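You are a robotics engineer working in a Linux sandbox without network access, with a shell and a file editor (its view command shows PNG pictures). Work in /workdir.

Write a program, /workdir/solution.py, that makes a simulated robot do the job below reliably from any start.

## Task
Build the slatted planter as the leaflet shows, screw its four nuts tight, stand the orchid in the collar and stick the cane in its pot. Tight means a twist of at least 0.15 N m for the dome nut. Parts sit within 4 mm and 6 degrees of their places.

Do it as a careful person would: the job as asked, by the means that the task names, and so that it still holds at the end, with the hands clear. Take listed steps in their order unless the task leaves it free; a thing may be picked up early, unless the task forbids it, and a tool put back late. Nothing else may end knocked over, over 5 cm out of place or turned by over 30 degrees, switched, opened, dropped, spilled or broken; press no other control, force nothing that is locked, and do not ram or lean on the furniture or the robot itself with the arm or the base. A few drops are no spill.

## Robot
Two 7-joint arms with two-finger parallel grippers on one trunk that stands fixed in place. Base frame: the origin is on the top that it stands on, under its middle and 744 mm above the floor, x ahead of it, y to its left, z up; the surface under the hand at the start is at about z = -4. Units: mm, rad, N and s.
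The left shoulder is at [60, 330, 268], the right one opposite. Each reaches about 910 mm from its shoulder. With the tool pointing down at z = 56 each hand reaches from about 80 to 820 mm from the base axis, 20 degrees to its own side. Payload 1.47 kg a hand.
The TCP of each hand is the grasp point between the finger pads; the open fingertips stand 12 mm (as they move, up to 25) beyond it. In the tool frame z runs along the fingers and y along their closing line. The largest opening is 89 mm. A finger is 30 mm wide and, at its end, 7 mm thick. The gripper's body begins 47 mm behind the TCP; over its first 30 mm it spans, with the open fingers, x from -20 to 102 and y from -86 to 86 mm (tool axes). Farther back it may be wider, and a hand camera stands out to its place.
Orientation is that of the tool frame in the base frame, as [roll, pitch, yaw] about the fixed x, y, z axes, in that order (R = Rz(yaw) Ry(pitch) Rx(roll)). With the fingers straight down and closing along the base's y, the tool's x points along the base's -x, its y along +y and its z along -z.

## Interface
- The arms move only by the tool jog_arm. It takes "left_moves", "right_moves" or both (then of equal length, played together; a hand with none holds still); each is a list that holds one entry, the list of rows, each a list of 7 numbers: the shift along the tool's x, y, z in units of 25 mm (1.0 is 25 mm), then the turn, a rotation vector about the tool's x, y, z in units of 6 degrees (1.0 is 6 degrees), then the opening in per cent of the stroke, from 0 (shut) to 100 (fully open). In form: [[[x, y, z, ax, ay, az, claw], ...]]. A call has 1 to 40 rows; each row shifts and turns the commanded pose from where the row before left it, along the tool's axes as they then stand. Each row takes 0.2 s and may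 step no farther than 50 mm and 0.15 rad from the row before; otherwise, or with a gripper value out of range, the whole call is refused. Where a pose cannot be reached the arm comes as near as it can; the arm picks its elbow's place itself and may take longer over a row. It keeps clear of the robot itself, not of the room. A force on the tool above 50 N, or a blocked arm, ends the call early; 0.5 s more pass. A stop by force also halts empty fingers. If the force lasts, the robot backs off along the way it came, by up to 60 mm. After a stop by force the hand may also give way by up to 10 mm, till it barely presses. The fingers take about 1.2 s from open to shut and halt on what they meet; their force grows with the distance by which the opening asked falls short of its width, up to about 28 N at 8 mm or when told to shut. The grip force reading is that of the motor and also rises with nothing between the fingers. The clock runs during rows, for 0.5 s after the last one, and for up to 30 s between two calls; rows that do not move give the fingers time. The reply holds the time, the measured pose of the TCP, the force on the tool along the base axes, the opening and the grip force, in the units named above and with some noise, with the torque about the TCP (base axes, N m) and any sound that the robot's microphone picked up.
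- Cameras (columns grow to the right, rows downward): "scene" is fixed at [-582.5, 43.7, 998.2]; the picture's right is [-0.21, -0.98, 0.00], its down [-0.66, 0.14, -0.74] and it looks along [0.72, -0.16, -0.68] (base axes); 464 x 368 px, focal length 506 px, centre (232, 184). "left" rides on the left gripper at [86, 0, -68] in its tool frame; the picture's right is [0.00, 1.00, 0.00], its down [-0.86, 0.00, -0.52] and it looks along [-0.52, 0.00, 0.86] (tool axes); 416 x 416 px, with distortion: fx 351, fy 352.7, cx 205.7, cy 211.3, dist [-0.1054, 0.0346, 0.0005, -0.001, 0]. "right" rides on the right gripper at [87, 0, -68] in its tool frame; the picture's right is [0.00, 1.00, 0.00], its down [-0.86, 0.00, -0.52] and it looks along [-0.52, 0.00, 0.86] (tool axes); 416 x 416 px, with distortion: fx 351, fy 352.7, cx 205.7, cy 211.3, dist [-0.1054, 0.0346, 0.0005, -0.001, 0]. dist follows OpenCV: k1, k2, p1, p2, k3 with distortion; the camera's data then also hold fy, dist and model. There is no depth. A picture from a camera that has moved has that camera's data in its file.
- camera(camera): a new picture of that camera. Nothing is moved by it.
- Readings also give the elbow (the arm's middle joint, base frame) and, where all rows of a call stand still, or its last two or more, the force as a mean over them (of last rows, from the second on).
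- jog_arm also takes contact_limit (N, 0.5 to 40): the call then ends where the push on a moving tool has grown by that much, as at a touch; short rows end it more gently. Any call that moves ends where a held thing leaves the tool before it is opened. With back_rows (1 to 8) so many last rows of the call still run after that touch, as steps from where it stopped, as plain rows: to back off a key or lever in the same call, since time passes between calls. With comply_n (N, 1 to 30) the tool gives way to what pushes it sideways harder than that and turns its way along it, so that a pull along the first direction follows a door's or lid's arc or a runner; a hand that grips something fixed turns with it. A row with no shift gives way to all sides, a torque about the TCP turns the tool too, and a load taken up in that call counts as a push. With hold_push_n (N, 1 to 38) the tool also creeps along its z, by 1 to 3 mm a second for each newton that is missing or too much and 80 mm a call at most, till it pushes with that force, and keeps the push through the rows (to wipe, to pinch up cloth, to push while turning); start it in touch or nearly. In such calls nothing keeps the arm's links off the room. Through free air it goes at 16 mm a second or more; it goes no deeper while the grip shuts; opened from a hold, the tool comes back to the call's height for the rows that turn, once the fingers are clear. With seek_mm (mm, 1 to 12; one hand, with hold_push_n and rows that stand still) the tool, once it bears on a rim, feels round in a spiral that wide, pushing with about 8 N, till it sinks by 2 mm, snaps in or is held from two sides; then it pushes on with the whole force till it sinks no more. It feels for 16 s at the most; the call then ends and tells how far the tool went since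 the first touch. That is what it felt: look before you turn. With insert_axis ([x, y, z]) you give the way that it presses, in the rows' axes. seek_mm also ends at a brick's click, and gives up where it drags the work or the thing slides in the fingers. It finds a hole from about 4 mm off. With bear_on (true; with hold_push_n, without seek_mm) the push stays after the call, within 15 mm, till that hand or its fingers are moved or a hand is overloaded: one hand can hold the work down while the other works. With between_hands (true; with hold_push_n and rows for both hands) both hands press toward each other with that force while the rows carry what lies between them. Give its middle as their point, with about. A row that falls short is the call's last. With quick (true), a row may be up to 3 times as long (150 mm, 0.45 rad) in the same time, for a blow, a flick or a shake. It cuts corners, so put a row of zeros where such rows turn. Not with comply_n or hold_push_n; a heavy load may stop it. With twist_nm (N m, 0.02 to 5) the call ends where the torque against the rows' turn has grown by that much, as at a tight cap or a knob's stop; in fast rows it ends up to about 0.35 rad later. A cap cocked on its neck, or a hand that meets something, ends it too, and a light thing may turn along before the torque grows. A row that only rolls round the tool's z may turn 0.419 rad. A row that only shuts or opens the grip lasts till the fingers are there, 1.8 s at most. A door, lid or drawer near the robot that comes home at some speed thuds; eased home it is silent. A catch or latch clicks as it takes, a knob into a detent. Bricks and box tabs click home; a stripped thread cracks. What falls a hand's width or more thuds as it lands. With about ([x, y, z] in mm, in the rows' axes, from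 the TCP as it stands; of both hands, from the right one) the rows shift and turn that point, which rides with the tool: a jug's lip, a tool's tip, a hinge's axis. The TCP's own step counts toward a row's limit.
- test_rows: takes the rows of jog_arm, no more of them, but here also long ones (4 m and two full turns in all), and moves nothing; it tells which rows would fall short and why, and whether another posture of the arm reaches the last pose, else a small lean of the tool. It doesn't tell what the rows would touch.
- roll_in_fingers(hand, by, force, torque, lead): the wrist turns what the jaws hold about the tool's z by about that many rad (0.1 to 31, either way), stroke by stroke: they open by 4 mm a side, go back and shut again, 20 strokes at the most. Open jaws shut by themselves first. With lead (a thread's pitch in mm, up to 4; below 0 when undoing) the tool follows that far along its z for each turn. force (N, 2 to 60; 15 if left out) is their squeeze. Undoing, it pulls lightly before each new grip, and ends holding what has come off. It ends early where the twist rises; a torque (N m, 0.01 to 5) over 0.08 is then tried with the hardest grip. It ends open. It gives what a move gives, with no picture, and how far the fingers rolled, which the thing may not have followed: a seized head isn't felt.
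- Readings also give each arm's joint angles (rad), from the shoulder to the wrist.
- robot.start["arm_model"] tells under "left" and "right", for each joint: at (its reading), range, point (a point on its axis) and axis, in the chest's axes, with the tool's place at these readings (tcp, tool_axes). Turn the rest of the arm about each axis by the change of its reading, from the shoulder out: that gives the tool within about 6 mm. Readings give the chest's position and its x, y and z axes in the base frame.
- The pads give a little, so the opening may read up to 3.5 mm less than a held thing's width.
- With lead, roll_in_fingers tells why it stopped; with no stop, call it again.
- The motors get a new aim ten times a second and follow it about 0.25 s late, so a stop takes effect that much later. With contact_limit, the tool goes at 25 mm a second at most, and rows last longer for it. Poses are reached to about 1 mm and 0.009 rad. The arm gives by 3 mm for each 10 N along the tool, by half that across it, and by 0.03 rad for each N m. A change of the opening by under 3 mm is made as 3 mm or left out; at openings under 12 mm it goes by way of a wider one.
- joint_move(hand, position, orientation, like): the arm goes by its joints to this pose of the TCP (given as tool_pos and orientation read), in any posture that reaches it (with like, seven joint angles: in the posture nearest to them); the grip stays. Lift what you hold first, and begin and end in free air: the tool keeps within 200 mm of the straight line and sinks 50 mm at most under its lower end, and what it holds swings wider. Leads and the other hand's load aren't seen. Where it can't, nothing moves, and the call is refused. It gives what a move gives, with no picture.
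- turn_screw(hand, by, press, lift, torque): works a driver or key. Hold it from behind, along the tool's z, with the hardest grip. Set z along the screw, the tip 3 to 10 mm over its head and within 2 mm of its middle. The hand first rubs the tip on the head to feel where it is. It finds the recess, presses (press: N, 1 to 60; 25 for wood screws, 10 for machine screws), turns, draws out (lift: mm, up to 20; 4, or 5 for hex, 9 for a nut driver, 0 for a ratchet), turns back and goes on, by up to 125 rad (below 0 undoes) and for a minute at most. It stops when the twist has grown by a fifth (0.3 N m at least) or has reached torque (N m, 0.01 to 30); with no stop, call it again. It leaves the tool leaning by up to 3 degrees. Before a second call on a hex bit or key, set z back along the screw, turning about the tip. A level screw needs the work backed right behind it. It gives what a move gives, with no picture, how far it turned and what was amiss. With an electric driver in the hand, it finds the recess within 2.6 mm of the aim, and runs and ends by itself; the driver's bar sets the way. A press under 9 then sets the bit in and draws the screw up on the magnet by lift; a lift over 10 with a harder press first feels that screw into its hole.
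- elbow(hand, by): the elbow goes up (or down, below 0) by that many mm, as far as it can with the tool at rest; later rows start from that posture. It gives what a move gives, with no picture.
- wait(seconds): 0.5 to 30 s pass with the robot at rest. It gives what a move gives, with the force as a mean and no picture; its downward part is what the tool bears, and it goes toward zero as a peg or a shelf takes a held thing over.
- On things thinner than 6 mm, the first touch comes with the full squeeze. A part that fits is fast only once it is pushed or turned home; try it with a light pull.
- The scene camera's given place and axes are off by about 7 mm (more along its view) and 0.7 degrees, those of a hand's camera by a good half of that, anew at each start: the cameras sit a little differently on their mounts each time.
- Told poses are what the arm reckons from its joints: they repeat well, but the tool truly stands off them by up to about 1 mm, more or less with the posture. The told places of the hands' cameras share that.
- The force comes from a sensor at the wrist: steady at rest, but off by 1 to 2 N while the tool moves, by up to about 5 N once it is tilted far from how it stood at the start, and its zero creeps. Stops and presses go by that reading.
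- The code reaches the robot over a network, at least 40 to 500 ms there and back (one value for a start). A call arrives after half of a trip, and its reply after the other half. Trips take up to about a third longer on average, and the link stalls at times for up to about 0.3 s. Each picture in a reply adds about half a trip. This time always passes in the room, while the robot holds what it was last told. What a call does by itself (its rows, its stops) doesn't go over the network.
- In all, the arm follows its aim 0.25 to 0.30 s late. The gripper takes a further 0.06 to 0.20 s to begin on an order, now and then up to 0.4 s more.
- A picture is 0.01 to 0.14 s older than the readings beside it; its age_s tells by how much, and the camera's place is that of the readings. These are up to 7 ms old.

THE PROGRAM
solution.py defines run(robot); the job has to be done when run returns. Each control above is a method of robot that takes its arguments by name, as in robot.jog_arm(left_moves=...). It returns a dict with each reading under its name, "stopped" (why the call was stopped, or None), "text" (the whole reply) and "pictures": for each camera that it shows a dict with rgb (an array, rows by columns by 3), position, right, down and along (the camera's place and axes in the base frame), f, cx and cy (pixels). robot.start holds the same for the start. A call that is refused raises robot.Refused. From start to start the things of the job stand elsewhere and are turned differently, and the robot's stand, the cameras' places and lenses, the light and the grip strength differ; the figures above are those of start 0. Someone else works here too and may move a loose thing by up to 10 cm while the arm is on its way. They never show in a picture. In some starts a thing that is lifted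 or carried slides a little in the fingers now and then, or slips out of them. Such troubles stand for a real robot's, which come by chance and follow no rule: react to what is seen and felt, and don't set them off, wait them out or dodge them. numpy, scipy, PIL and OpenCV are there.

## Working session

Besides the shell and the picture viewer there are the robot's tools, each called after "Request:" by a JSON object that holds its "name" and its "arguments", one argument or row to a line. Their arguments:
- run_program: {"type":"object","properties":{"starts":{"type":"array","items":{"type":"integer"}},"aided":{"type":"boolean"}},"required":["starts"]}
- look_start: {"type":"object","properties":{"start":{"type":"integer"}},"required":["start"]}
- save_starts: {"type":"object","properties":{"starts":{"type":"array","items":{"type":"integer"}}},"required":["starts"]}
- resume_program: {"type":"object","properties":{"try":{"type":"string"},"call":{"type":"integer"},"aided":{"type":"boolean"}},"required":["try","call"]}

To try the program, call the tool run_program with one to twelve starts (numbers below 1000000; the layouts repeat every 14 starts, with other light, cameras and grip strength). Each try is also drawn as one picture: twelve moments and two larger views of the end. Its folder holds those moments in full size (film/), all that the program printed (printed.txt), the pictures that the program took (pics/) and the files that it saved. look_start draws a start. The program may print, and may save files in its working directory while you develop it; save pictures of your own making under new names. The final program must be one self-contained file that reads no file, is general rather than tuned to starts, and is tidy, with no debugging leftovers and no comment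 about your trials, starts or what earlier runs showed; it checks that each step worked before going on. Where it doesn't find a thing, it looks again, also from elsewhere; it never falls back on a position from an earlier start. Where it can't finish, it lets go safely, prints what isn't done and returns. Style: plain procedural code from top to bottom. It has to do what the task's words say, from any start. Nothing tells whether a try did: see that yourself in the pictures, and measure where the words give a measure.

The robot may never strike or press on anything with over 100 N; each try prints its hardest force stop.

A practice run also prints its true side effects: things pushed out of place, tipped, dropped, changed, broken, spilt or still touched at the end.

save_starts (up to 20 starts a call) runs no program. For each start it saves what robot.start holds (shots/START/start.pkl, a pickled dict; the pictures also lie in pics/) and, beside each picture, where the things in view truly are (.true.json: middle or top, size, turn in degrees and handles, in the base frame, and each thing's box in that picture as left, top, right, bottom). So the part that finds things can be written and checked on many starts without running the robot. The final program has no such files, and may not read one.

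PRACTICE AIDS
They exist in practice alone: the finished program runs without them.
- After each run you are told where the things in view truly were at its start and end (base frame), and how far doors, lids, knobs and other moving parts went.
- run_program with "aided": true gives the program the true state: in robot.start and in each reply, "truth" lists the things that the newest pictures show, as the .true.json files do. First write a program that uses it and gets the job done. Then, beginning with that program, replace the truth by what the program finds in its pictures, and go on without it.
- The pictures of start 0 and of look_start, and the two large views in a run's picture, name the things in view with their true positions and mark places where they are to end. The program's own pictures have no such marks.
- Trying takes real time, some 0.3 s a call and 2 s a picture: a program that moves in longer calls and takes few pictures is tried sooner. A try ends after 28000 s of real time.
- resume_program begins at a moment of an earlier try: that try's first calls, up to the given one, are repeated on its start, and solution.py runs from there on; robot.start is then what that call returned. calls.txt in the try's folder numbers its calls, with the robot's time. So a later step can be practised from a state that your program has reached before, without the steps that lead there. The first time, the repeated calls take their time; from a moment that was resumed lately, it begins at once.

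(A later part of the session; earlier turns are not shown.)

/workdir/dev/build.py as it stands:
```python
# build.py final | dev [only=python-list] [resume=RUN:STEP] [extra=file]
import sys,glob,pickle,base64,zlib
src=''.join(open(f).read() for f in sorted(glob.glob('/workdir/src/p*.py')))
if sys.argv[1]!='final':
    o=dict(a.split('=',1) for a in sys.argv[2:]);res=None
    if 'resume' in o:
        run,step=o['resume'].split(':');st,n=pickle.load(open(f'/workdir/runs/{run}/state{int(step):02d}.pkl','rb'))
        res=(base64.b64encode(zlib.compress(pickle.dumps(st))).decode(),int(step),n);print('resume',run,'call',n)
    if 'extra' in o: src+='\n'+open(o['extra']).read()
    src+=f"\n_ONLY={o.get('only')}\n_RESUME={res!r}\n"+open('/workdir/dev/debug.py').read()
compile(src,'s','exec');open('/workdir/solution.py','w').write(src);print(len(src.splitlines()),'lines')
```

View /workdir/runs/027_start76/film.png

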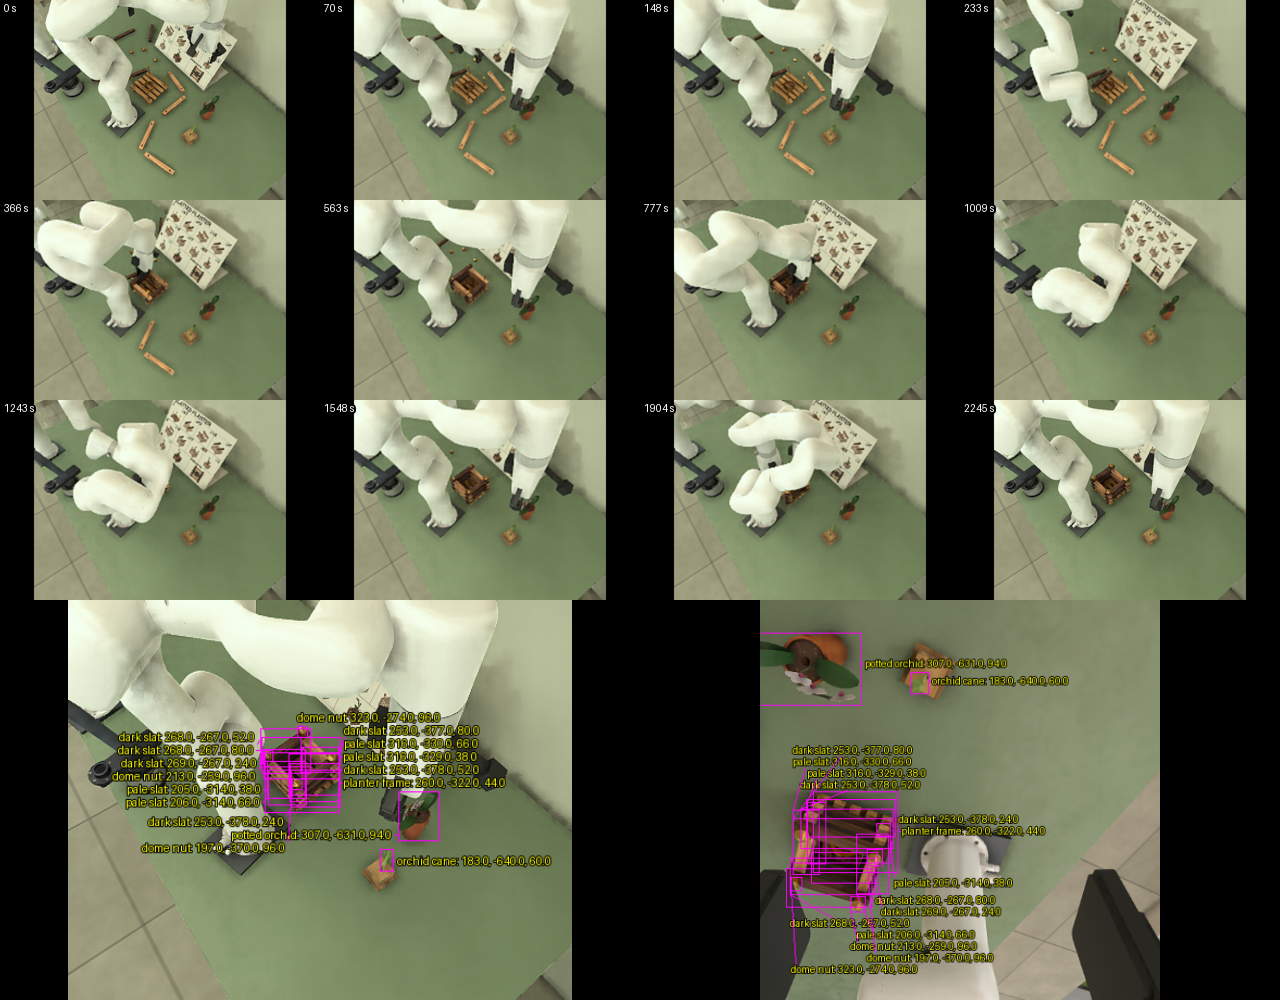

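View /workdir/runs/027_start64/film.png

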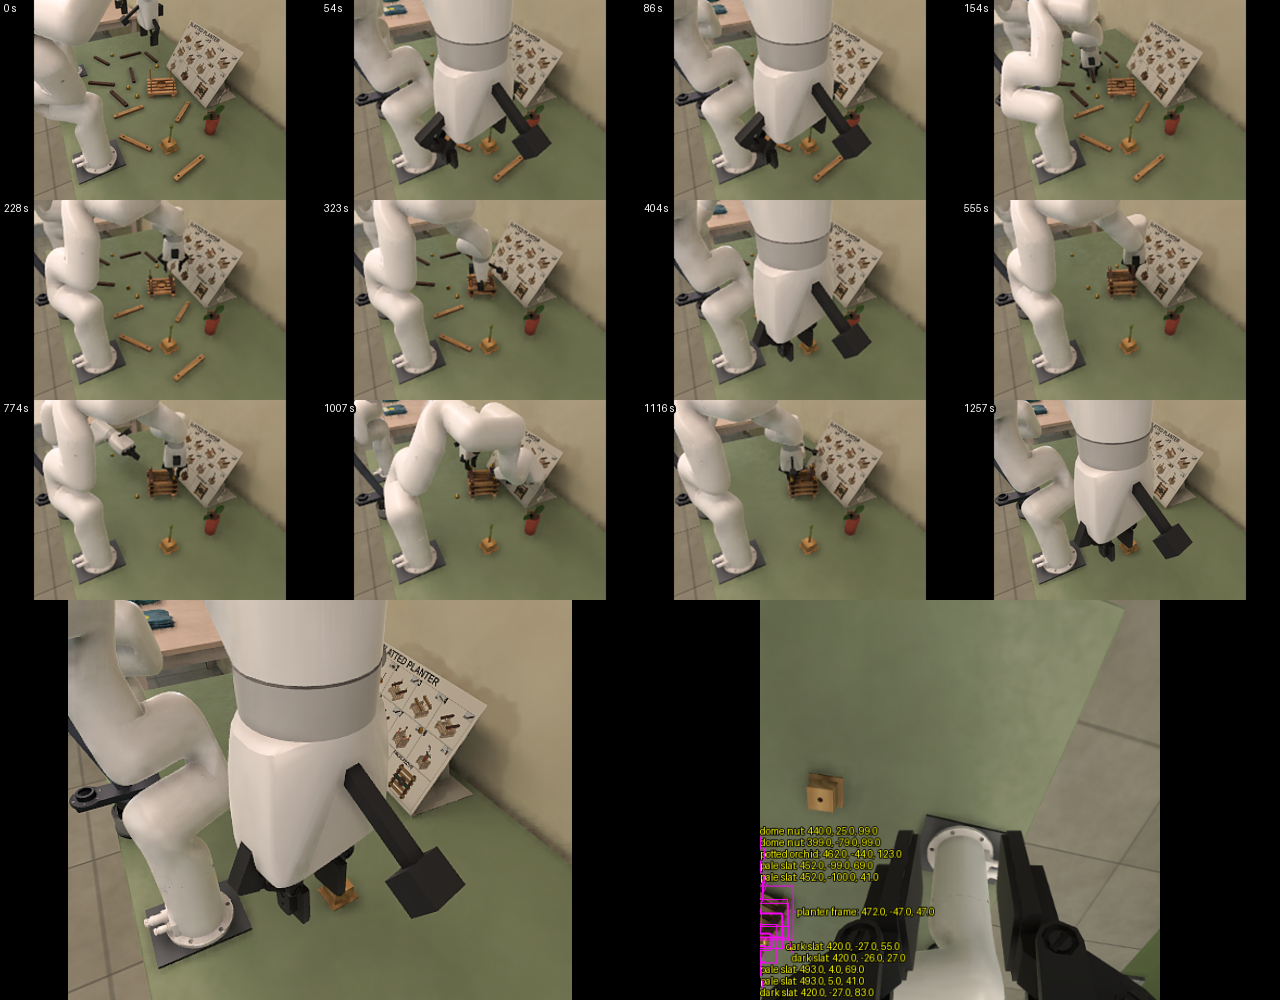

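```bash
cd /workdir && cp -r src src_bak7 && cp solution.py solution_027.py && ls runs/027_start76 | head && ls runs/027_start76/pics | wc -l && head -5 runs/027_start76/calls.txt | cut -c1-250 && cat src/p7_job.py
```

```text
calls.txt
film
film.png
pics
printed.txt
solution.py
388
1 1.8 s jog_arm
2 3.6 s jog_arm
3 4.8 s joint_move
4 4.9 s camera
5 7.0 s joint_move
# ---------------------------------------------------------------- the steps of the job

# How high over the way in a thing is lined up, how far it is felt in, by what steps it is tried aside,
# and how far over its place it may come to rest.
WAY_IN = {"slat": (28, 4.5, 0.35, 4.5), "nut": (28, 2.3, 0.6, 6.5),
          "orchid": (105, 5, 1, 3), "cane": (125, 6, 1, 4)}
LOOSE_NUT = 4.5  # how high over its seat a nut rests before it is turned
PITCH = 1.0
TIGHT = 0.22
# The room that a hand takes up while it turns a nut, and the ring through which its camera swings.
TURNING_HAND = np.array([(0, 0, 0, 35), (0, 0, -55, 70), (0, 0, -115, 66), (0, 0, -175, 46), (92, 0, -84, 20)])
CAMERA_RING = np.array([(*apply(spin(Z, degrees), (92, 0, -84)), 22) for degrees in range(0, 360, 15)])


def line_up(job):
    """Measures the held thing and the frame in one picture. Tells whether it shows the frame."""
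    return locate(job, check_hold(job), job.frame)


def seat_for(job, place):
    """The tool's pose with the held thing at a place on the frame."""
    return job.frame["pose"] @ place @ job.hold.grasp


def bring(job, places, rise):
    """Takes the held thing over the easiest of some places, and returns that place."""
    hold = job.hold
    for count in range(4):
        planned = make_hold(hold.thing, hold.hand, hold.way) if alike(hold.grasp, hold.way.grasp) else hold
        cost, target, over = best_place(job, planned, on_frame(job, places), rise, {})
        if cost == np.inf or not travel(job, hold.hand, over):
            break
        place = inv(job.frame["pose"]) @ target
        if not line_up(job) and not count:
            relocate(job, hold.hand, job.frame)
        if alike(job.aim[hold.hand], shift(z=rise) @ seat_for(job, place)):
            return place
    raise RuntimeError(f"the {hold.thing['kind']} cannot be brought to its place")


def height_over(job, seat):
    return tool_pose(job, job.hold.hand)[Z, 3] - seat[Z, 3]


def slide_in(job, seat, start, end):
    """Lowers the held thing gently from one height over its seat past another. Tells whether nothing caught it."""
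    hold = job.hold
    if glide(job, hold.hand, shift(z=start) @ seat, 5, contact_limit=4):
        return False
    hold.hanging = upward_force(job, hold.hand)
    glide(job, hold.hand, shift(z=end - 2) @ seat, 1.2, contact_limit=2.5)
    return holds_on(job) and height_over(job, seat) < end and (support(job) < 1.2 or hold.thing["kind"] == "nut")


def gauge(job, seat, mouth):
    """Corrects the height of a nut's seat by touching the rod's tip with the nut's underside, beside its hole."""
    hand, over = job.hold.hand, shift(z=mouth + 6) @ seat @ shift(y=6.5)
    if not glide(job, hand, over, 10):
        glide(job, hand, shift(z=-11) @ over, 1.2, contact_limit=2.5)
    seat = shift(z=height_over(job, seat) - mouth) @ seat
    glide(job, hand, shift(z=4) @ job.aim[hand])
    return seat


def put_in(job, places, mouth):
    """Lowers the held thing into one of some places on the frame, whose way in begins at a height over them.

    A thing that slips out of the fingers on its way down, or cannot be drawn back, may be in its place as well.
    Returns the tool's pose at the place.
    """
    hold, kind = job.hold, job.hold.thing["kind"]
    rise, entry, play, rest = WAY_IN[kind]
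    place = bring(job, places, mouth + rise)
    seat = seat_for(job, place)
    if rise > 50:
        must_glide(job, hold.hand, shift(z=mouth + rise) @ seat, 10)
        glide(job, hold.hand, shift(z=mouth + 20) @ seat, 5, contact_limit=4)
    for attempt in range(10):
        if attempt or kind == "cane":
            line_up(job)
            seat = seat_for(job, place)
        if kind == "nut":
            seat = gauge(job, seat, mouth)
        aside = shift(*apply(spin(Z, 137.5 * attempt), (play * np.sqrt(attempt), 0, 0)))
        if slide_in(job, aside @ seat, mouth + 4, mouth - entry):
            bear_down(job, height_over(job, seat) + 3, 5 if kind == "slat" else 3)
            hold.in_place = -5 < height_over(job, seat) < rest
        if hold.in_place or not draw_out(job, mouth + 10 - height_over(job, seat)):
            hold.in_place = True
            job.built.append((kind, place))
            return seat
    raise RuntimeError(f"the {kind} does not go into its place")


def confirm(job, hand, height=0.0):
    """Checks by eye that the last part sits in its place, or at some height over it."""
    kind, place = job.built.pop()
    expected = dict(job.frame, parts=[*job.built, (kind, place @ shift(z=height))])
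    for view in views_round(job, hand, job.frame):
        pose, share = fit(view, expected, leeway(expected), screens(job, job.frame))
        if share > 0.55:
            job.frame["pose"] = levelled(pose)
            part = {"kind": kind, "pose": job.frame["pose"] @ place @ shift(z=height)}
            pose, share = fit(view, part, (1, 1, 1, 1, 1, 0.3), [job.frame])
            offset = step_between(part["pose"], pose)
            if share > 0.6 and norm(offset[:3]) < 3.5 and norm(offset[3:]) < 0.09:
                job.built.append((kind, place @ shift(*offset[:2] * (kind == "orchid"))))
                return
    raise RuntimeError(f"the {kind} does not show in its place")


def slat_place(layer, side):
    """The even layers are dark and lie across the deck's boards."""
    return spin(Z, 90 * (layer % 2 == 0)) @ shift(0, side * ROD_OFFSET, DECK_TOP + layer * SLAT_HEIGHT)


def make_room(job):
    """Moves the parts away that the fingers could not get at beside the finished planter."""
    finished = dict(job.frame, parts=[("slat", slat_place(layer, side)) for layer in range(5) for side in (-1, 1)])
    for thing in of_kind(job, "slat") + of_kind(job, "nut"):
        if gap(moved(thing["pose"], LOAD_BALLS[thing["kind"]]), [finished]) < 55:
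            later = SimpleNamespace(**{**vars(job), "things": [*job.things, finished]})
            if not any(hold.cost < 6 for hold in ways_to_take(later, [thing])):
                move_aside(job, thing)


def lay_slat(job, layer, side):
    """Threads a slat over two rods."""
    if layer < 3 and side < 0:
        make_room(job)
    places = [slat_place(layer, side) @ spin(Z, degrees) for degrees in (0, 180)]
    mouth = ROD_TIP - places[0][Z, 3]
    fetch(job, "slat", places, mouth + WAY_IN["slat"][0], pale=layer % 2 == 1)
    put_in(job, places, mouth)
    confirm(job, let_go(job))


def best_press(job, hand, rod, other_joints):
    """The cost, the tool's pose and the posture to start from, for pressing on the stack away from a rod."""
    options, around = [], [*obstacles(job), arm_thing(OTHER[hand], other_joints, TURNING_HAND)]
    ring = arm_thing(OTHER[hand], other_joints, CAMERA_RING)
    x, y = rod
    spots = np.array([(-x, 0, 6), (-x, -y / 2, 6), (x, -y / 2, 6), (0, -y, 6 - SLAT_HEIGHT)]) + (0, 0, STACK_TOP)
    for spot, degrees, lean, roll in product(spots, range(-120, 121, 30), (25, 45, 65), (0, 90, 270)):
        pose = job.frame["pose"] @ shift(*spot) @ spin(Z, heading(spot[:2] - rod) + degrees) @ spin(Y, lean) @ DOWN
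        pose = pose @ shift(7 if roll else 15) @ spin(Z, roll) @ shift(z=-fingertip(0))
        cost, back, over = stance(hand, pose, 0, 0, around)
        if cost < np.inf:
            room = arm_gap(hand, over[None], hand_balls(0), [ring])[0]
            cost += 2.5 * ramp(room, 14, 2) + ramp(room, 2, -30) + 0.5 * (spot[X] != -x)
            options.append((cost + 0.5 * pose[:2, Z] @ (0, -MIRROR[hand]), pose, back))
    options.sort(key=lambda option: option[0])
    near = [thing for thing in around if thing["kind"] != "wall"]
    for cost, pose, back in options[:6]:
        if plan_route(hand, back, SWUNG_OUT, hand_balls(0), near, 20):
            return cost, pose, back
    return np.inf, None, None


def hold_frame(job, hand, rod):
    """Presses the frame down with shut fingers, so that it does not turn with the nut."""
    cost, pose, back = best_press(job, hand, rod, joints(job, OTHER[hand]))
    set_fingers(job, hand, 0)
    if cost == np.inf or not travel(job, hand, back):
        raise RuntimeError("the frame cannot be held")
    must_glide(job, hand, pose, 10)
    free = upward_force(job, hand)
    glide(job, hand, shift(z=-12) @ pose, 1.2, contact_limit=3)
    jog(job, hand, np.zeros(6), 6, hold_push_n=12, bear_on=True, insert_axis=(-pose[Z, :3]).tolist())
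    if upward_force(job, hand) - free < 6:
        raise RuntimeError("the fingers do not bear on the frame")


def withdraw(job, hand):
    """Lifts empty fingers off what they may press on, and draws them back."""
    glide(job, hand, shift(z=15 if opening(job, hand) < 5 else 6) @ job.aim[hand], 4)
    job.aim[hand] = tool_pose(job, hand)
    must_glide(job, hand, job.aim[hand] @ shift(z=-BACK_OFF), 12)


def wrist(job, hand):
    return MIRROR[hand] * np.degrees(joints(job, hand)[6])


def wrist_limit(job, hand, way):
    """The angle to which the wrist can turn ahead (way 1) or back (way -1)."""
    steps = way * np.arange(15, 330, 15)
    many = joints(job, hand) + np.outer(MIRROR[hand] * np.radians(np.r_[0, steps]), np.eye(7)[6])
    room = arm_gap(hand, many, hand_balls(36), [*screens(job, job.frame), other_arm(job, hand)])
    free = (way * (wrist(job, hand) + steps) < 155) & (room[1:] > min(2, room[0] - 1))
    return wrist(job, hand) + way * 15 * np.cumprod(free).sum()


def twist(job, hand, degrees, pace, advance=0.0, **options):
    """Turns the tool about its axis by so many degrees a row, while it advances. Tells whether a torque stopped it."""
    step = np.r_[0, 0, advance, 0, 0, np.radians(degrees)]
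    return "torque" in (jog(job, hand, step, int(abs(degrees) / pace) + 1, **options) or "")


def tighten(job, hand, degrees, unloaded):
    """Twists the held nut in small steps, by so many degrees at most. Tells whether it withstands a firm twist."""
    for _ in range(int(degrees / 3)):
        twist(job, hand, 3, 1.6)
        if job.reading[hand + "_moment"][Z] - unloaded > TIGHT:
            return True
    return False


def screw_down(job, seat):
    """Turns the held nut down its rod, stroke by stroke, and tightens it from a fresh grip."""
    hand, turned = job.hold.hand, 0
    first, last = (wrist_limit(job, hand, way) for way in (-1, 1))
    while turned < 12 * 360 and last - first > 40:
        ahead = last - wrist(job, hand)
        turned += max(ahead, 50)
        advance = min(PITCH * ahead / 360, height_over(job, seat) + 1)
        snug = twist(job, hand, ahead, 20, advance, twist_nm=0.1)
        set_fingers(job, hand, job.hold.way.open)
        twist(job, hand, max(first - wrist(job, hand), -60 if snug else -360), 23)
        unloaded = job.reading[hand + "_moment"][Z]
        if set_fingers(job, hand, 0) < 15:
            break
        if snug and tighten(job, hand, min(last - wrist(job, hand), 60), unloaded):
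            return
    raise RuntimeError("the nut does not get tight")


def plan_turning(job, hand, rod, places):
    """The cost of turning a nut with one hand while the other holds the frame, and the nut's best place for it."""
    way, options, tried = PINCHES["nut"][0], [(np.inf, places[0])], []
    stances = [stance(hand, target @ way.grasp, way.open, 0, obstacles(job)) for target in on_frame(job, places)]
    for (cost, _, posture), place in sorted(zip(stances, places), key=lambda option: option[0][0]):
        if cost < np.inf and all(abs(posture - other)[:6].max() > 0.3 for other in tried):
            tried.append(posture)
            options.append((cost + best_press(job, OTHER[hand], rod, posture)[0], place))
    return min(options, key=lambda option: option[0])


def grip_nut(job, hand, place):
    """Takes hold of a nut that already sits on its rod. Returns the tool's pose with the nut screwed down."""
    hold = make_hold({"kind": "nut"}, hand, PINCHES["nut"][0])
    cost, _, over = best_place(job, hold, on_frame(job, [place]), 50, {})
    park(job, OTHER[hand])
    set_fingers(job, hand, 60)
    if cost == np.inf or not travel(job, hand, over):
        raise RuntimeError("the nut is out of reach")
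    relocate(job, hand, job.frame)
    job.built[-1], hold.in_place = ("nut", place), True
    seat = job.frame["pose"] @ place @ hold.grasp
    if not close_on(job, hold, shift(z=LOOSE_NUT / 2) @ seat):
        confirm(job, hand, LOOSE_NUT / 2)
        raise RuntimeError("the fingers did not close on the nut")
    return seat


def fit_nut(job, rod):
    """Sets a nut on a rod and screws it tight, while the other hand holds the frame."""
    places = [shift(*rod, STACK_TOP) @ spin(Z, degrees) for degrees in range(0, 360, 30)]
    mouth, costs, best = ROD_TIP - STACK_TOP, {}, {}
    for hand in HANDS:
        costs[hand], best[hand] = plan_turning(job, hand, rod, places)
    if not any(apart(place, places[0]) < 1 for place in fitted(job, "nut")):
        fetch(job, "nut", places, mouth + WAY_IN["nut"][0], hand_costs=costs)
        seat = put_in(job, [best[job.hold.hand] @ PINCHES["nut"][0].grasp @ inv(job.hold.way.grasp)], mouth)
        if not holds_on(job):
            confirm(job, let_go(job), LOOSE_NUT)
    if not job.hold:
        hand = min(HANDS, key=costs.get)
        seat = grip_nut(job, hand, best[hand])
    hold_frame(job, OTHER[job.hold.hand], rod)
    screw_down(job, seat)
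    withdraw(job, OTHER[let_go(job)])


def stand_orchid(job):
    """Stands the pot in the collar."""
    places = [shift(z=DECK_TOP) @ spin(Z, degrees) for degrees in (0, 180)]
    fetch(job, "orchid", places, 115)
    put_in(job, places, COLLAR_TOP - DECK_TOP)
    confirm(job, let_go(job))


def stick_cane(job):
    """Sticks the cane into the hole in the middle of the pot."""
    places = [job.built[-1][1] @ shift(z=SOIL_TOP - HOLE_DEPTH) @ spin(Z, degrees) for degrees in range(0, 360, 30)]
    fetch(job, "cane", places, HOLE_DEPTH + 125)
    put_in(job, places, HOLE_DEPTH)
    confirm(job, let_go(job))


# ---------------------------------------------------------------- the whole job

def empty_hands(job):
    """Puts down what a hand still carries and draws both hands back from the work."""
    if job.hold and holds_on(job) and not job.hold.in_place:
        thing, pose = job.hold.thing, held_thing(job)["pose"]
        raised = [moved(shift(z=height) @ pose, LOAD_BALLS[thing["kind"]]) for height in range(0, 130, 10)]
        if draw_out(job, 10 * np.argmax(gap(np.array(raised), obstacles(job)) > 12)):
            set_down(job, [levelled(thing["pose"]), *free_spots(job, thing)[:60:3]])
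    job.hold = None
    for hand in HANDS:
        if gap(moved(tool_pose(job, hand), carried_balls(job, hand)), obstacles(job)) < 12:
            if opening(job, hand) > 5:
                set_fingers(job, hand, opening(job, hand) + 12 * (job.claw[hand] == 0))
            withdraw(job, hand)


def recover(job):
    """After a mishap: frees the hands, finds the parts anew and stands up those that have toppled."""
    busy = min(HANDS, key=lambda hand: job.aim[hand][Z, 3])
    place = job.aim[busy][:2, 3]
    empty_hands(job)
    take_stock(job, place)
    for thing in [thing for thing in job.things if thing.get("fallen")]:
        stand_up(job, thing)


def begin(robot):
    job = SimpleNamespace(robot=robot, reading=robot.start, table=-4.0, table_colour={}, things=[], built=[],
                          frame=None, hold=None, cane_drawn=False, parked=set(), failures=[],
                          mount={hand: np.zeros(6) for hand in HANDS}, claw=dict.fromkeys(HANDS, 100))
    job.aim = {hand: tool_pose(job, hand) for hand in HANDS}
    job.lookouts = {hand: job.aim[hand][:2, 3] for hand in HANDS}
    return job


def list_steps():
    steps = [("finding the parts", survey, ())]
    steps += [(f"a slat of layer {layer + 1}", lay_slat, (layer, side)) for layer in range(5) for side in (-1, 1)]
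    steps += [("a nut", fit_nut, (rod,)) for rod in RODS]
    return steps + [("the orchid", stand_orchid, ()), ("the cane", stick_cane, ())]


def attempt(job, name, step, arguments):
    """Tries a step a few times. Tells whether it worked."""
    for count in range(5):
        try:
            if count and name != "finding the parts":
                recover(job)
            step(job, *arguments)
            return True
        except (RuntimeError, job.robot.Refused) as trouble:
            print(f"Trouble with {name}: {trouble}")
    return False


def run(robot):
    job = begin(robot)
    steps = list_steps()
    while steps and attempt(job, *steps[0]):
        steps.pop(0)
    try:
        empty_hands(job)
        for hand in HANDS:
            park(job, hand)
    except (RuntimeError, robot.Refused) as trouble:
        print(f"Trouble with clearing the hands: {trouble}")
    print("Not done: " + ", ".join(name for name, _, _ in steps) if steps else "The planter is finished.")
```

```bash
cd /workdir && python3 - <<'E'
L=[l.split() for l in open('runs/027_start76/calls.txt')]
out=[];prev=None;n=0
for l in L[560:]:
    k=l[3][:3]
    if k!=prev:
        if prev and (n>6): out.append(f'[{first} {t}s {prev}x{n}]')
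        elif prev: out.append(prev[0].upper() if prev=='joi' else prev[0]+str(n))
        first=l[0];t=l[1];n=0;prev=k
    n+=1
print(' '.join(out))
E
ls runs/027_start76/pics | tail -30 | tr '\n' ' '; ls -d runs/*_start{6,20,34,48,62}; cat src/p4_moving.py
```

```text
[561 1040.8s jogx147] J j1 J c1 J c1 J j1 J c1 J c1 J c1 J c1 J c1 J c1 J j1 J c1 j5 J [746 1332.0s jogx20] J j1 J c1 j6 J c1 J c1 J c1 J c1 J j1 J c1 J c1 J c1 J c1 J c1 J c1 J c1 J c1 j1 J c1 j6 J c1 J c1 J c1 J c1 J c1 J c1 J c1 J c1 J c1 J c1 J c1 j1 J c1 j5 c1 J c1 j5 c1 j1 c1 [862 1574.4s jogx7] J [871 1590.3s jogx53] J j1 J c1 j5 c1 J c1 j5 c1 j1 c1 j5 c1 j1 c1 [956 1755.6s jogx7] J [965 1771.2s jogx221] J j1 J c1 J c1 J j1 J c1 J c1 J j1 J c1 J c1 J j1 J c1 J c1 j2 J c1 J c1 J c1 J c1 J c1 J j1 J c1 J c1 J j1 J c1 j1
886_left.json 886_left.png 890_right.json 890_right.png 892_right.json 892_right.png 896_left.json 896_left.png 898_left.json 898_left.png 900_left.json 900_left.png 902_left.json 902_left.png 904_left.json 904_left.png 906_left.json 906_left.png 910_left.json 910_left.png 916_left.json 916_left.png 919_left.json 919_left.png 925_left.json 925_left.png 927_left.json 927_left.png 998_right.json 998_right.png runs/005_start6
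runs/015_start20
runs/020_start34
runs/023_start48
runs/026_start62
# ---------------------------------------------------------------- moving

def tool_pose(job, hand):
    axes = Rotation.from_euler("xyz", job.reading[hand + "_orientation"]).as_matrix()
    return make_pose(job.reading[hand + "_tool_pos"], axes)


def joints(job, hand):
    return np.array(job.reading[hand + "_joint angles"])


def opening(job, hand):
    return job.reading[hand + "_width"]


def look(job, hand):
    picture = job.robot.camera(camera=hand)["pictures"][hand]
    balls = np.vstack([arm_balls(each, joints(job, each), hand_balls(opening(job, each))) for each in HANDS])
    return make_view(picture, hand, job.mount[hand], balls)


def jog(job, hand, step, count, **options):
    """Shifts and turns the tool by a step, in so many rows. Returns why it stopped short, if it did."""
    goal = job.aim[hand] @ step_pose(step)
    rows = [[*step[:3] / count / 25 @ step_pose(step * row / count)[:3, :3], *np.degrees(step[3:]) / count / 6,
             job.claw[hand]] for row in range(count)]
    for first in range(0, count, 40):
        job.reading = job.robot.jog_arm(**{hand + "_moves": [np.array(rows[first:first + 40]).tolist()]}, **options)
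        if job.reading["stopped"]:
            break
    arrived = not job.reading["stopped"] and norm(step_between(tool_pose(job, hand), goal)[:3]) < 5
    job.aim[hand] = goal if arrived else tool_pose(job, hand)
    return None if arrived else job.reading["stopped"] or "the arm fell short"


def glide(job, hand, goal, pace=25.0, **options):
    """Moves the tool straight to a pose, by so many mm a row. Returns why it stopped short, if it did."""
    step = step_between(job.aim[hand], goal)
    return jog(job, hand, step, int(max(norm(step[:3]) / pace, norm(step[3:]) / 0.1)) + 1, **options)


def must_glide(job, hand, goal, pace=25.0, **options):
    stopped = glide(job, hand, goal, pace, **options)
    if stopped:
        raise RuntimeError(stopped)


def set_fingers(job, hand, width):
    """Drives the fingers toward an opening and returns the one that they come to."""
    claw = 100 * min(width / STROKE, 1)
    if claw != job.claw[hand]:
        job.claw[hand] = claw
        job.reading = job.robot.jog_arm(**{hand + "_moves": [[[0, 0, 0, 0, 0, 0, claw]] * 2]})
    return opening(job, hand)


def obstacles(job, without=None):
    fixed = [{"kind": "table", "pose": shift(z=job.table)}, {"kind": "trunk", "pose": shift()}]
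    return [thing for thing in fixed + job.things if thing is not without]


def arm_thing(hand, posture, tool_balls):
    return {"kind": "arm", "balls": arm_balls(hand, posture, tool_balls) + (0, 0, 0, SELF_MARGIN)}


def other_arm(job, hand):
    return arm_thing(OTHER[hand], joints(job, OTHER[hand]), carried_balls(job, OTHER[hand]))


def arm_gap(hand, many_joints, tool_balls, things):
    """For each posture, the least room between the arm and the things or its own shoulder."""
    balls = arm_balls(hand, many_joints, tool_balls)
    foot, shoulder, _, forearm = np.cumsum([len(link) for link in LINK_BALLS[:4]])
    own = [gap(arm[forearm:], [{"kind": "arm", "balls": arm[:shoulder] + (0, 0, 0, SELF_MARGIN)}]) for arm in balls]
    return np.minimum(gap(balls[:, foot:], things), own)


def best_posture(hand, pose, things, near=None):
    """The cost and the joint angles of the easiest posture for a pose that leaves the arm's links room."""
    options = postures(hand, pose)
    if near is not None:
        options = options[abs(options - near).max(1) < 0.9]
    cramped = ramp(np.minimum(options - JOINT_LOW, JOINT_HIGH - options), 0.35, 0.0)
    cost = options**2 @ (0.03, 0, 0.4, 0, 0.15, 0, 0.02) + 2 * (cramped**2).sum(1)
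    if near is not None:
        cost += ((options - near) ** 2).sum(1)
    easiest = np.argsort(cost)[:40]
    if not len(easiest):
        return np.inf, None
    room = arm_gap(hand, options[easiest], np.empty((0, 4)), things)
    cost = np.where(room > 8, cost[easiest] + 3 * ramp(room, 50, 0) ** 2, np.inf)
    return cost.min(), options[easiest[cost.argmin()]]


def carried_balls(job, hand):
    balls = hand_balls(opening(job, hand))
    if job.hold and job.hold.hand == hand:
        balls = np.vstack([balls, moved(inv(job.hold.grasp), LOAD_BALLS[job.hold.thing["kind"]])])
    return balls


def posture_pose(hand, posture):
    return make_pose(*link_frames(hand, posture)[-1])


def waypoints(hand, pose, like):
    """Postures like a given one, with the tool backed off from a pose, raised, drawn into easy reach or swung aside."""
    outward = pose[:2, 3] - SHOULDER[hand][:2]
    poses = [pose @ shift(z=-back) for back in (50, 110, 180)]
    poses += [shift(*share * outward * (430 / norm(outward) - 1), height - pose[Z, 3]) @ pose
              for height in (200, 280, 360, 440) for share in (0, 0.5, 1) if height > min(pose[Z, 3], 400)]
    for options in filter(len, (postures(hand, each) for each in poses)):
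        nearest = options[norm(options - like, axis=1).argmin()]
        yield from (nearest + swing * np.eye(7)[0] for swing in (0, -0.6, 0.6) if abs(nearest[0] + swing) < 3)


def plan_route(hand, start, goal, balls, things, margin, upward=None):
    """Postures that lead an arm to a goal posture with a margin round all things, if any do.

    A direction of the tool may have to stay upward.
    """
    ends = np.array([start, goal])
    room_at_ends = np.minimum(arm_gap(hand, ends, balls, things) - 2, margin)

    def clear(first, second):
        path = np.linspace(first, second, int(abs(second - first) @ LEVERS / min(20, 2 * margin)) + 2)
        if upward is not None and (link_frames(hand, path)[-1][1] @ upward)[:, Z].min() < 0.9:
            return False
        needed = np.minimum(max(margin, 12), (room_at_ends + abs(path[:, None] - ends) @ LEVERS / 25).min(1))
        return all(np.all(arm_gap(hand, path[::skip], balls, things) > needed[::skip]) for skip in (6, 1))

    if clear(start, goal):
        return [goal]
    first, middle, last = (posture_pose(hand, posture) for posture in (start, ends.mean(0), goal))
    halfway = make_pose(middle[:3, 3], (first @ step_pose(step_between(first, last) / 2))[:3, :3])
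    about_turn = make_pose(middle[:3, 3], (spin(Z, 180) @ halfway)[:3, :3])
    seeds = [(first, start), (last, goal), (halfway, ends.mean(0)), (about_turn, ends.mean(0))]
    stops = np.vstack([ends, *(stop for pose, like in seeds for stop in waypoints(hand, pose, like))])
    if margin < 20:
        scattered = ends[:, None] + np.random.default_rng(0).normal(size=(2, 60, 7)) * 60 / LEVERS
        stops = np.vstack([stops, *np.clip(scattered, JOINT_LOW + 0.1, JOINT_HIGH - 0.1)])
    lengths = norm((stops[:, None] - stops) * LEVERS, axis=2) + 80
    cramped = 2 + np.flatnonzero(arm_gap(hand, stops, balls, things)[2:] < max(room_at_ends.min(), 10))
    lengths[cramped], passable = np.inf, set()
    for _ in range(400):
        distances, before = dijkstra(lengths, indices=0, return_predecessors=True)
        if distances[1] == np.inf:
            break
        route = [1]
        while route[0]:
            route.insert(0, before[route[0]])
        for leg in zip(route, route[1:]):
            if leg not in passable and not clear(*stops[list(leg)]):
                lengths[leg] = np.inf
                break
            passable.add(leg)
        else:
            return list(stops[route[1:]])
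    return []


def swing(job, hand, goal, splits=4):
    """Turns the joints to a posture. The move is halved where the tool would stray or the robot refuses it."""
    start, pose = joints(job, hand), posture_pose(hand, goal)
    places = link_frames(hand, np.linspace(start, goal, 9))[-1][0]
    bulge = norm(places - np.linspace(places[0], places[-1], 9), axis=1).max()
    if not splits or (bulge < 150 and places[:, Z].min() > places[[0, -1], Z].min() - 35):
        angles = Rotation.from_matrix(pose[:3, :3]).as_euler("xyz")
        try:
            job.reading = job.robot.joint_move(hand=hand, position=pose[:3, 3].tolist(), orientation=angles.tolist(),
                                               like=goal.tolist())
        except job.robot.Refused:
            if not splits:
                raise
        else:
            job.aim[hand] = tool_pose(job, hand) if job.reading["stopped"] else pose
            job.parked.discard(hand)
            if job.reading["stopped"]:
                raise RuntimeError(job.reading["stopped"])
            return
    for posture in ((start + goal) / 2, goal):
        swing(job, hand, posture, splits - 1)


def travel(job, hand, goal):
    """Takes the arm to a posture and tells True, if there is a clear way. A carried plant stays upright."""
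    with_plant = job.hold and job.hold.hand == hand and job.hold.thing["kind"] == "orchid"
    upward, around = job.hold.grasp[Z, :3] if with_plant else None, [*obstacles(job), other_arm(job, hand)]
    for margin in (30, 12, 4):
        route = plan_route(hand, joints(job, hand), goal, carried_balls(job, hand), around, margin, upward)
        for stop in route:
            swing(job, hand, stop)
        if route:
            return True
    return False


def free_posture(job, hand, pose):
    """The cost and the joint angles of a posture in free air."""
    things = [*obstacles(job), other_arm(job, hand)]
    cost, posture = best_posture(hand, pose, things)
    clear = cost < np.inf and arm_gap(hand, posture[None], carried_balls(job, hand), things)[0] > 15
    return (cost, posture) if clear else (np.inf, None)


def park(job, hand):
    """Swings an arm up and as far out of the other's way as the room lets it."""
    if hand not in job.parked:
        options = []
        for outward, reach in product(range(-15, 76, 15), (330, 420)):
            pose = shift(*SHOULDER[hand][:2], 430) @ spin(Z, -MIRROR[hand] * outward) @ shift(reach) @ spin(X, 180)
            cost, posture = free_posture(job, hand, pose)
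            if cost < np.inf:
                options.append((cost - outward / 100, posture))
        options.sort(key=lambda option: option[0])
        if any(travel(job, hand, posture) for _, posture in options[:3]):
            job.parked.add(hand)
```

```bash
cd /workdir && python3 dev/build.py dev && sed -n 1,136p src/p6_handling.py
```

```text
1970 lines
# ---------------------------------------------------------------- taking and bringing things

def pinch(point, degrees, lean, width, spare=7, cost=0.0, fits=True, lying=np.eye(4)):
    """A way to hold a thing as it lies: the middle of the fingertips at a point, the tool turned and leaning.

    Some only serve to move the thing on the table, not to fit it.
    """
    pivot = inv(lying) @ spin(Z, degrees) @ shift(*point)
    return SimpleNamespace(pivot=pivot, grasp=pivot @ spin(Y, lean) @ DOWN @ shift(z=-fingertip(width)), width=width,
                           open=width + 2 * spare, cost=cost + abs(lean) / 25, fits=fits)


def low_pinch(offset, degrees, lean, width, **options):
    """A pinch whose lowest corner stays just over the table."""
    return pinch((offset, 0, 2.8 + 16 * np.sin(np.radians(abs(lean)))), degrees, lean, width, **options)


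PINCHES = {
    "slat": [low_pinch(offset, degrees, lean, 18, cost=abs(offset - 9) / 20, fits=offset < 30)
             for offset in (9, 22, -8, 50) for degrees in (0, 180) for lean in (0, 15, 30, 45, -15)]
    + [pinch((offset, 0, 11.5), degrees, lean, 14, 3.5, fits=False, lying=ON_EDGE)
       for offset in (0, 25) for degrees in (0, 180) for lean in (0, 15)],
    "nut": [low_pinch(offset, degrees, lean, 22, fits=not lean)
            for offset, lean, step in ((0, 0, 30), (-11, 20, 30), (-10, 40, 30), (-8, 58, 15))
            for degrees in range(0, 360, step)]
    + [pinch((offset, 0, z), degrees, lean, 22, fits=False, lying=ON_SIDE) for offset, z, degrees, lean in (
        (-4, 10.6, 0, 33), (-5, 12.5, 0, 42), (-3, 9, 0, 22), (4, 9.5, 180, -27), (4, 9, 180, -15), (3, 8, 180, 0))]
    + [pinch((-3, 0, 14), degrees, 52, 22, fits=False, lying=ON_DOME) for degrees in range(0, 360, 30)],
    "orchid": [pinch((x, 0, z), degrees, lean, 55, 6) for x, z, degrees, lean in (
        (5.8, 90, 180, -20), (6.4, 93.6, 180, -40), (-6.4, 93.6, 0, 45), (-3.5, 74, 75, 60), (-3.5, 74, -75, 60))]
    + [pinch((-4, 0, z), degrees, lean, 47, 8, fits=False)
       for degrees in range(0, 360, 10) for z, lean in ((40, 65), (57, 85))],
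    "cane": [pinch((offset, 0, 116), degrees, lean, 13.6, 8, cost=0.5 * (offset > 0) + 2 * (lean > 0))
             for degrees in range(0, 360, 30) for offset, lean in ((-7, 0), (-7, -20), (-4, -36), (7, 0), (7, 30))]
    + [pinch((offset, 0, z), degrees, lean, 13.6, 8, fits=lean > 0, lying=LYING)
       for offset, z, degrees, lean in ((51, 14.5, 0, 54), (58, 2.5, 0, 0), (-58, 2.5, 180, 0))],
}
# How far a held thing may have shifted and turned about the fingertips: as a rule, and after it has slid.
IN_HAND = {"slat": [(3, 1.2, 2, 0.3, 2, 0.7), (25, 1.2, 2, 0.3, 2, 0.7), (6, 1.2, 4, 0.3, 9, 0.7)],
           "nut": [(1, 1, 0.1, 0.1, 0.1, 0)],
           "orchid": [(2, 2, 1, 1, 1, 0), (5, 3, 3, 3, 7, 0)],
           "cane": [(1, 0.7, 1, 1.2, 0.4, 1.2)]}
BACK_OFF = 85
ASIDE = {hand: arm_thing(hand, SWUNG_OUT, np.empty((0, 4))) for hand in HANDS}


def crowding(balls, things):
    """The cost of coming near things; it is infinite where one would be touched."""
    gaps = np.array([gap(balls, [thing], 30.0) for thing in things])
    return np.inf if gaps.min() < 1 else 1.5 * np.sum(ramp(gaps, 30, 0) ** 3)


def stance(hand, pose, width, rise, things):
    """The cost of working at a tool pose, and the postures for standing back from it and for standing over it."""
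    if not any(thing["kind"] == "arm" for thing in things):
        things = [*things, ASIDE[OTHER[hand]]]
    cost, posture = best_posture(hand, pose, things)
    if cost < np.inf:
        fingers = hand_balls(width)
        way_in = np.vstack([moved(pose @ shift(z=-back), fingers) for back in (0, 15, 35, 60, BACK_OFF)])
        cost += crowding(way_in, things)
        cost += 0 if arm_gap(hand, posture[None], fingers, [])[0] > 6 else np.inf
    if cost == np.inf:
        return np.inf, None, None
    back_cost, back = best_posture(hand, pose @ shift(z=-BACK_OFF), things, posture)
    over_cost, over = best_posture(hand, shift(z=rise) @ pose, things, posture)
    return cost + 0.2 * (back_cost + over_cost), back, over


def lift_for(thing):
    return 55 if thing["kind"] == "cane" else 45


def make_hold(thing, hand, way, **more):
    """A hand's hold on a thing. The grasp is the tool's pose in the thing's frame."""
    return SimpleNamespace(thing=thing, hand=hand, way=way, grasp=way.grasp, in_place=False, **more)


def ways_to_take(job, things):
    """Each hand and pinch with which one of these things can be taken up, the cheapest first."""
    ways = []
    for thing, hand in product(things, HANDS):
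        around = obstacles(job, None if thing["kind"] == "orchid" else thing)
        for way in PINCHES[thing["kind"]]:
            if tilt(thing["pose"] @ way.pivot) > 25:
                continue
            pose = thing["pose"] @ way.grasp
            cost, back, _ = stance(hand, pose, way.open, lift_for(thing), around)
            if cost < np.inf:
                failures = sum(each == hand and alike(pose, failed) for each, failed in job.failures)
                cost += way.cost + 0.2 * (hand in job.parked) + 1.5 * failures
                ways.append(make_hold(thing, hand, way, back=back, cost=cost))
    return sorted(ways, key=lambda hold: hold.cost)


def best_place(job, hold, places, rise, judged):
    """The cost of the easiest of these places for a held thing, that place, and the posture over it.

    The stances that have been judged are kept in a dict, as many pinches of a round thing lead to the same ones.
    """
    around, stances = obstacles(job, hold.thing), []
    for place in places:
        key = hold.hand, *np.round(place @ hold.grasp, 2).ravel()
        if key not in judged:
            judged[key] = stance(hold.hand, place @ hold.grasp, hold.way.open, rise, around)
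        stances.append(judged[key])
    best = np.argmin([cost for cost, _, _ in stances])
    return stances[best][0], places[best], stances[best][2]


def best_hold(job, holds, places, rise, toll=lambda hold: 0):
    """The cost and the hold that is best for both taking up and setting down at one of these places."""
    best, judged = (np.inf, None), {}
    for hold in holds:
        cost = hold.cost + toll(hold)
        if cost < best[0]:
            cost += best_place(job, hold, places, rise, judged)[0]
        if cost < best[0]:
            best = cost, hold
    return best


def free_spots(job, thing):
    """Poses on the table where a thing can stand with room around it, those in easy reach of both arms first."""
    around = screens(job, thing)
    spots = [shift(x, y, job.table) @ spin(Z, degrees) @ (LYING if thing["kind"] == "cane" else shift())
             for x in range(200, 601, 40) for y in range(-400, 401, 40)
             for degrees in range(0, {"slat": 180, "nut": 1}.get(thing["kind"], 360), 45)]
    room = gap(np.array([moved(spot, LOAD_BALLS[thing["kind"]]) for spot in spots]), around)
    awkward = [norm(spot[:2, 3] - (350, 0)) - 8 * space for spot, space in zip(spots, room)]
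    return [spots[index] for index in np.argsort(awkward) if room[index] > 20]


def held_thing(job):
    return dict(job.hold.thing, pose=tool_pose(job, job.hold.hand) @ inv(job.hold.grasp))
```

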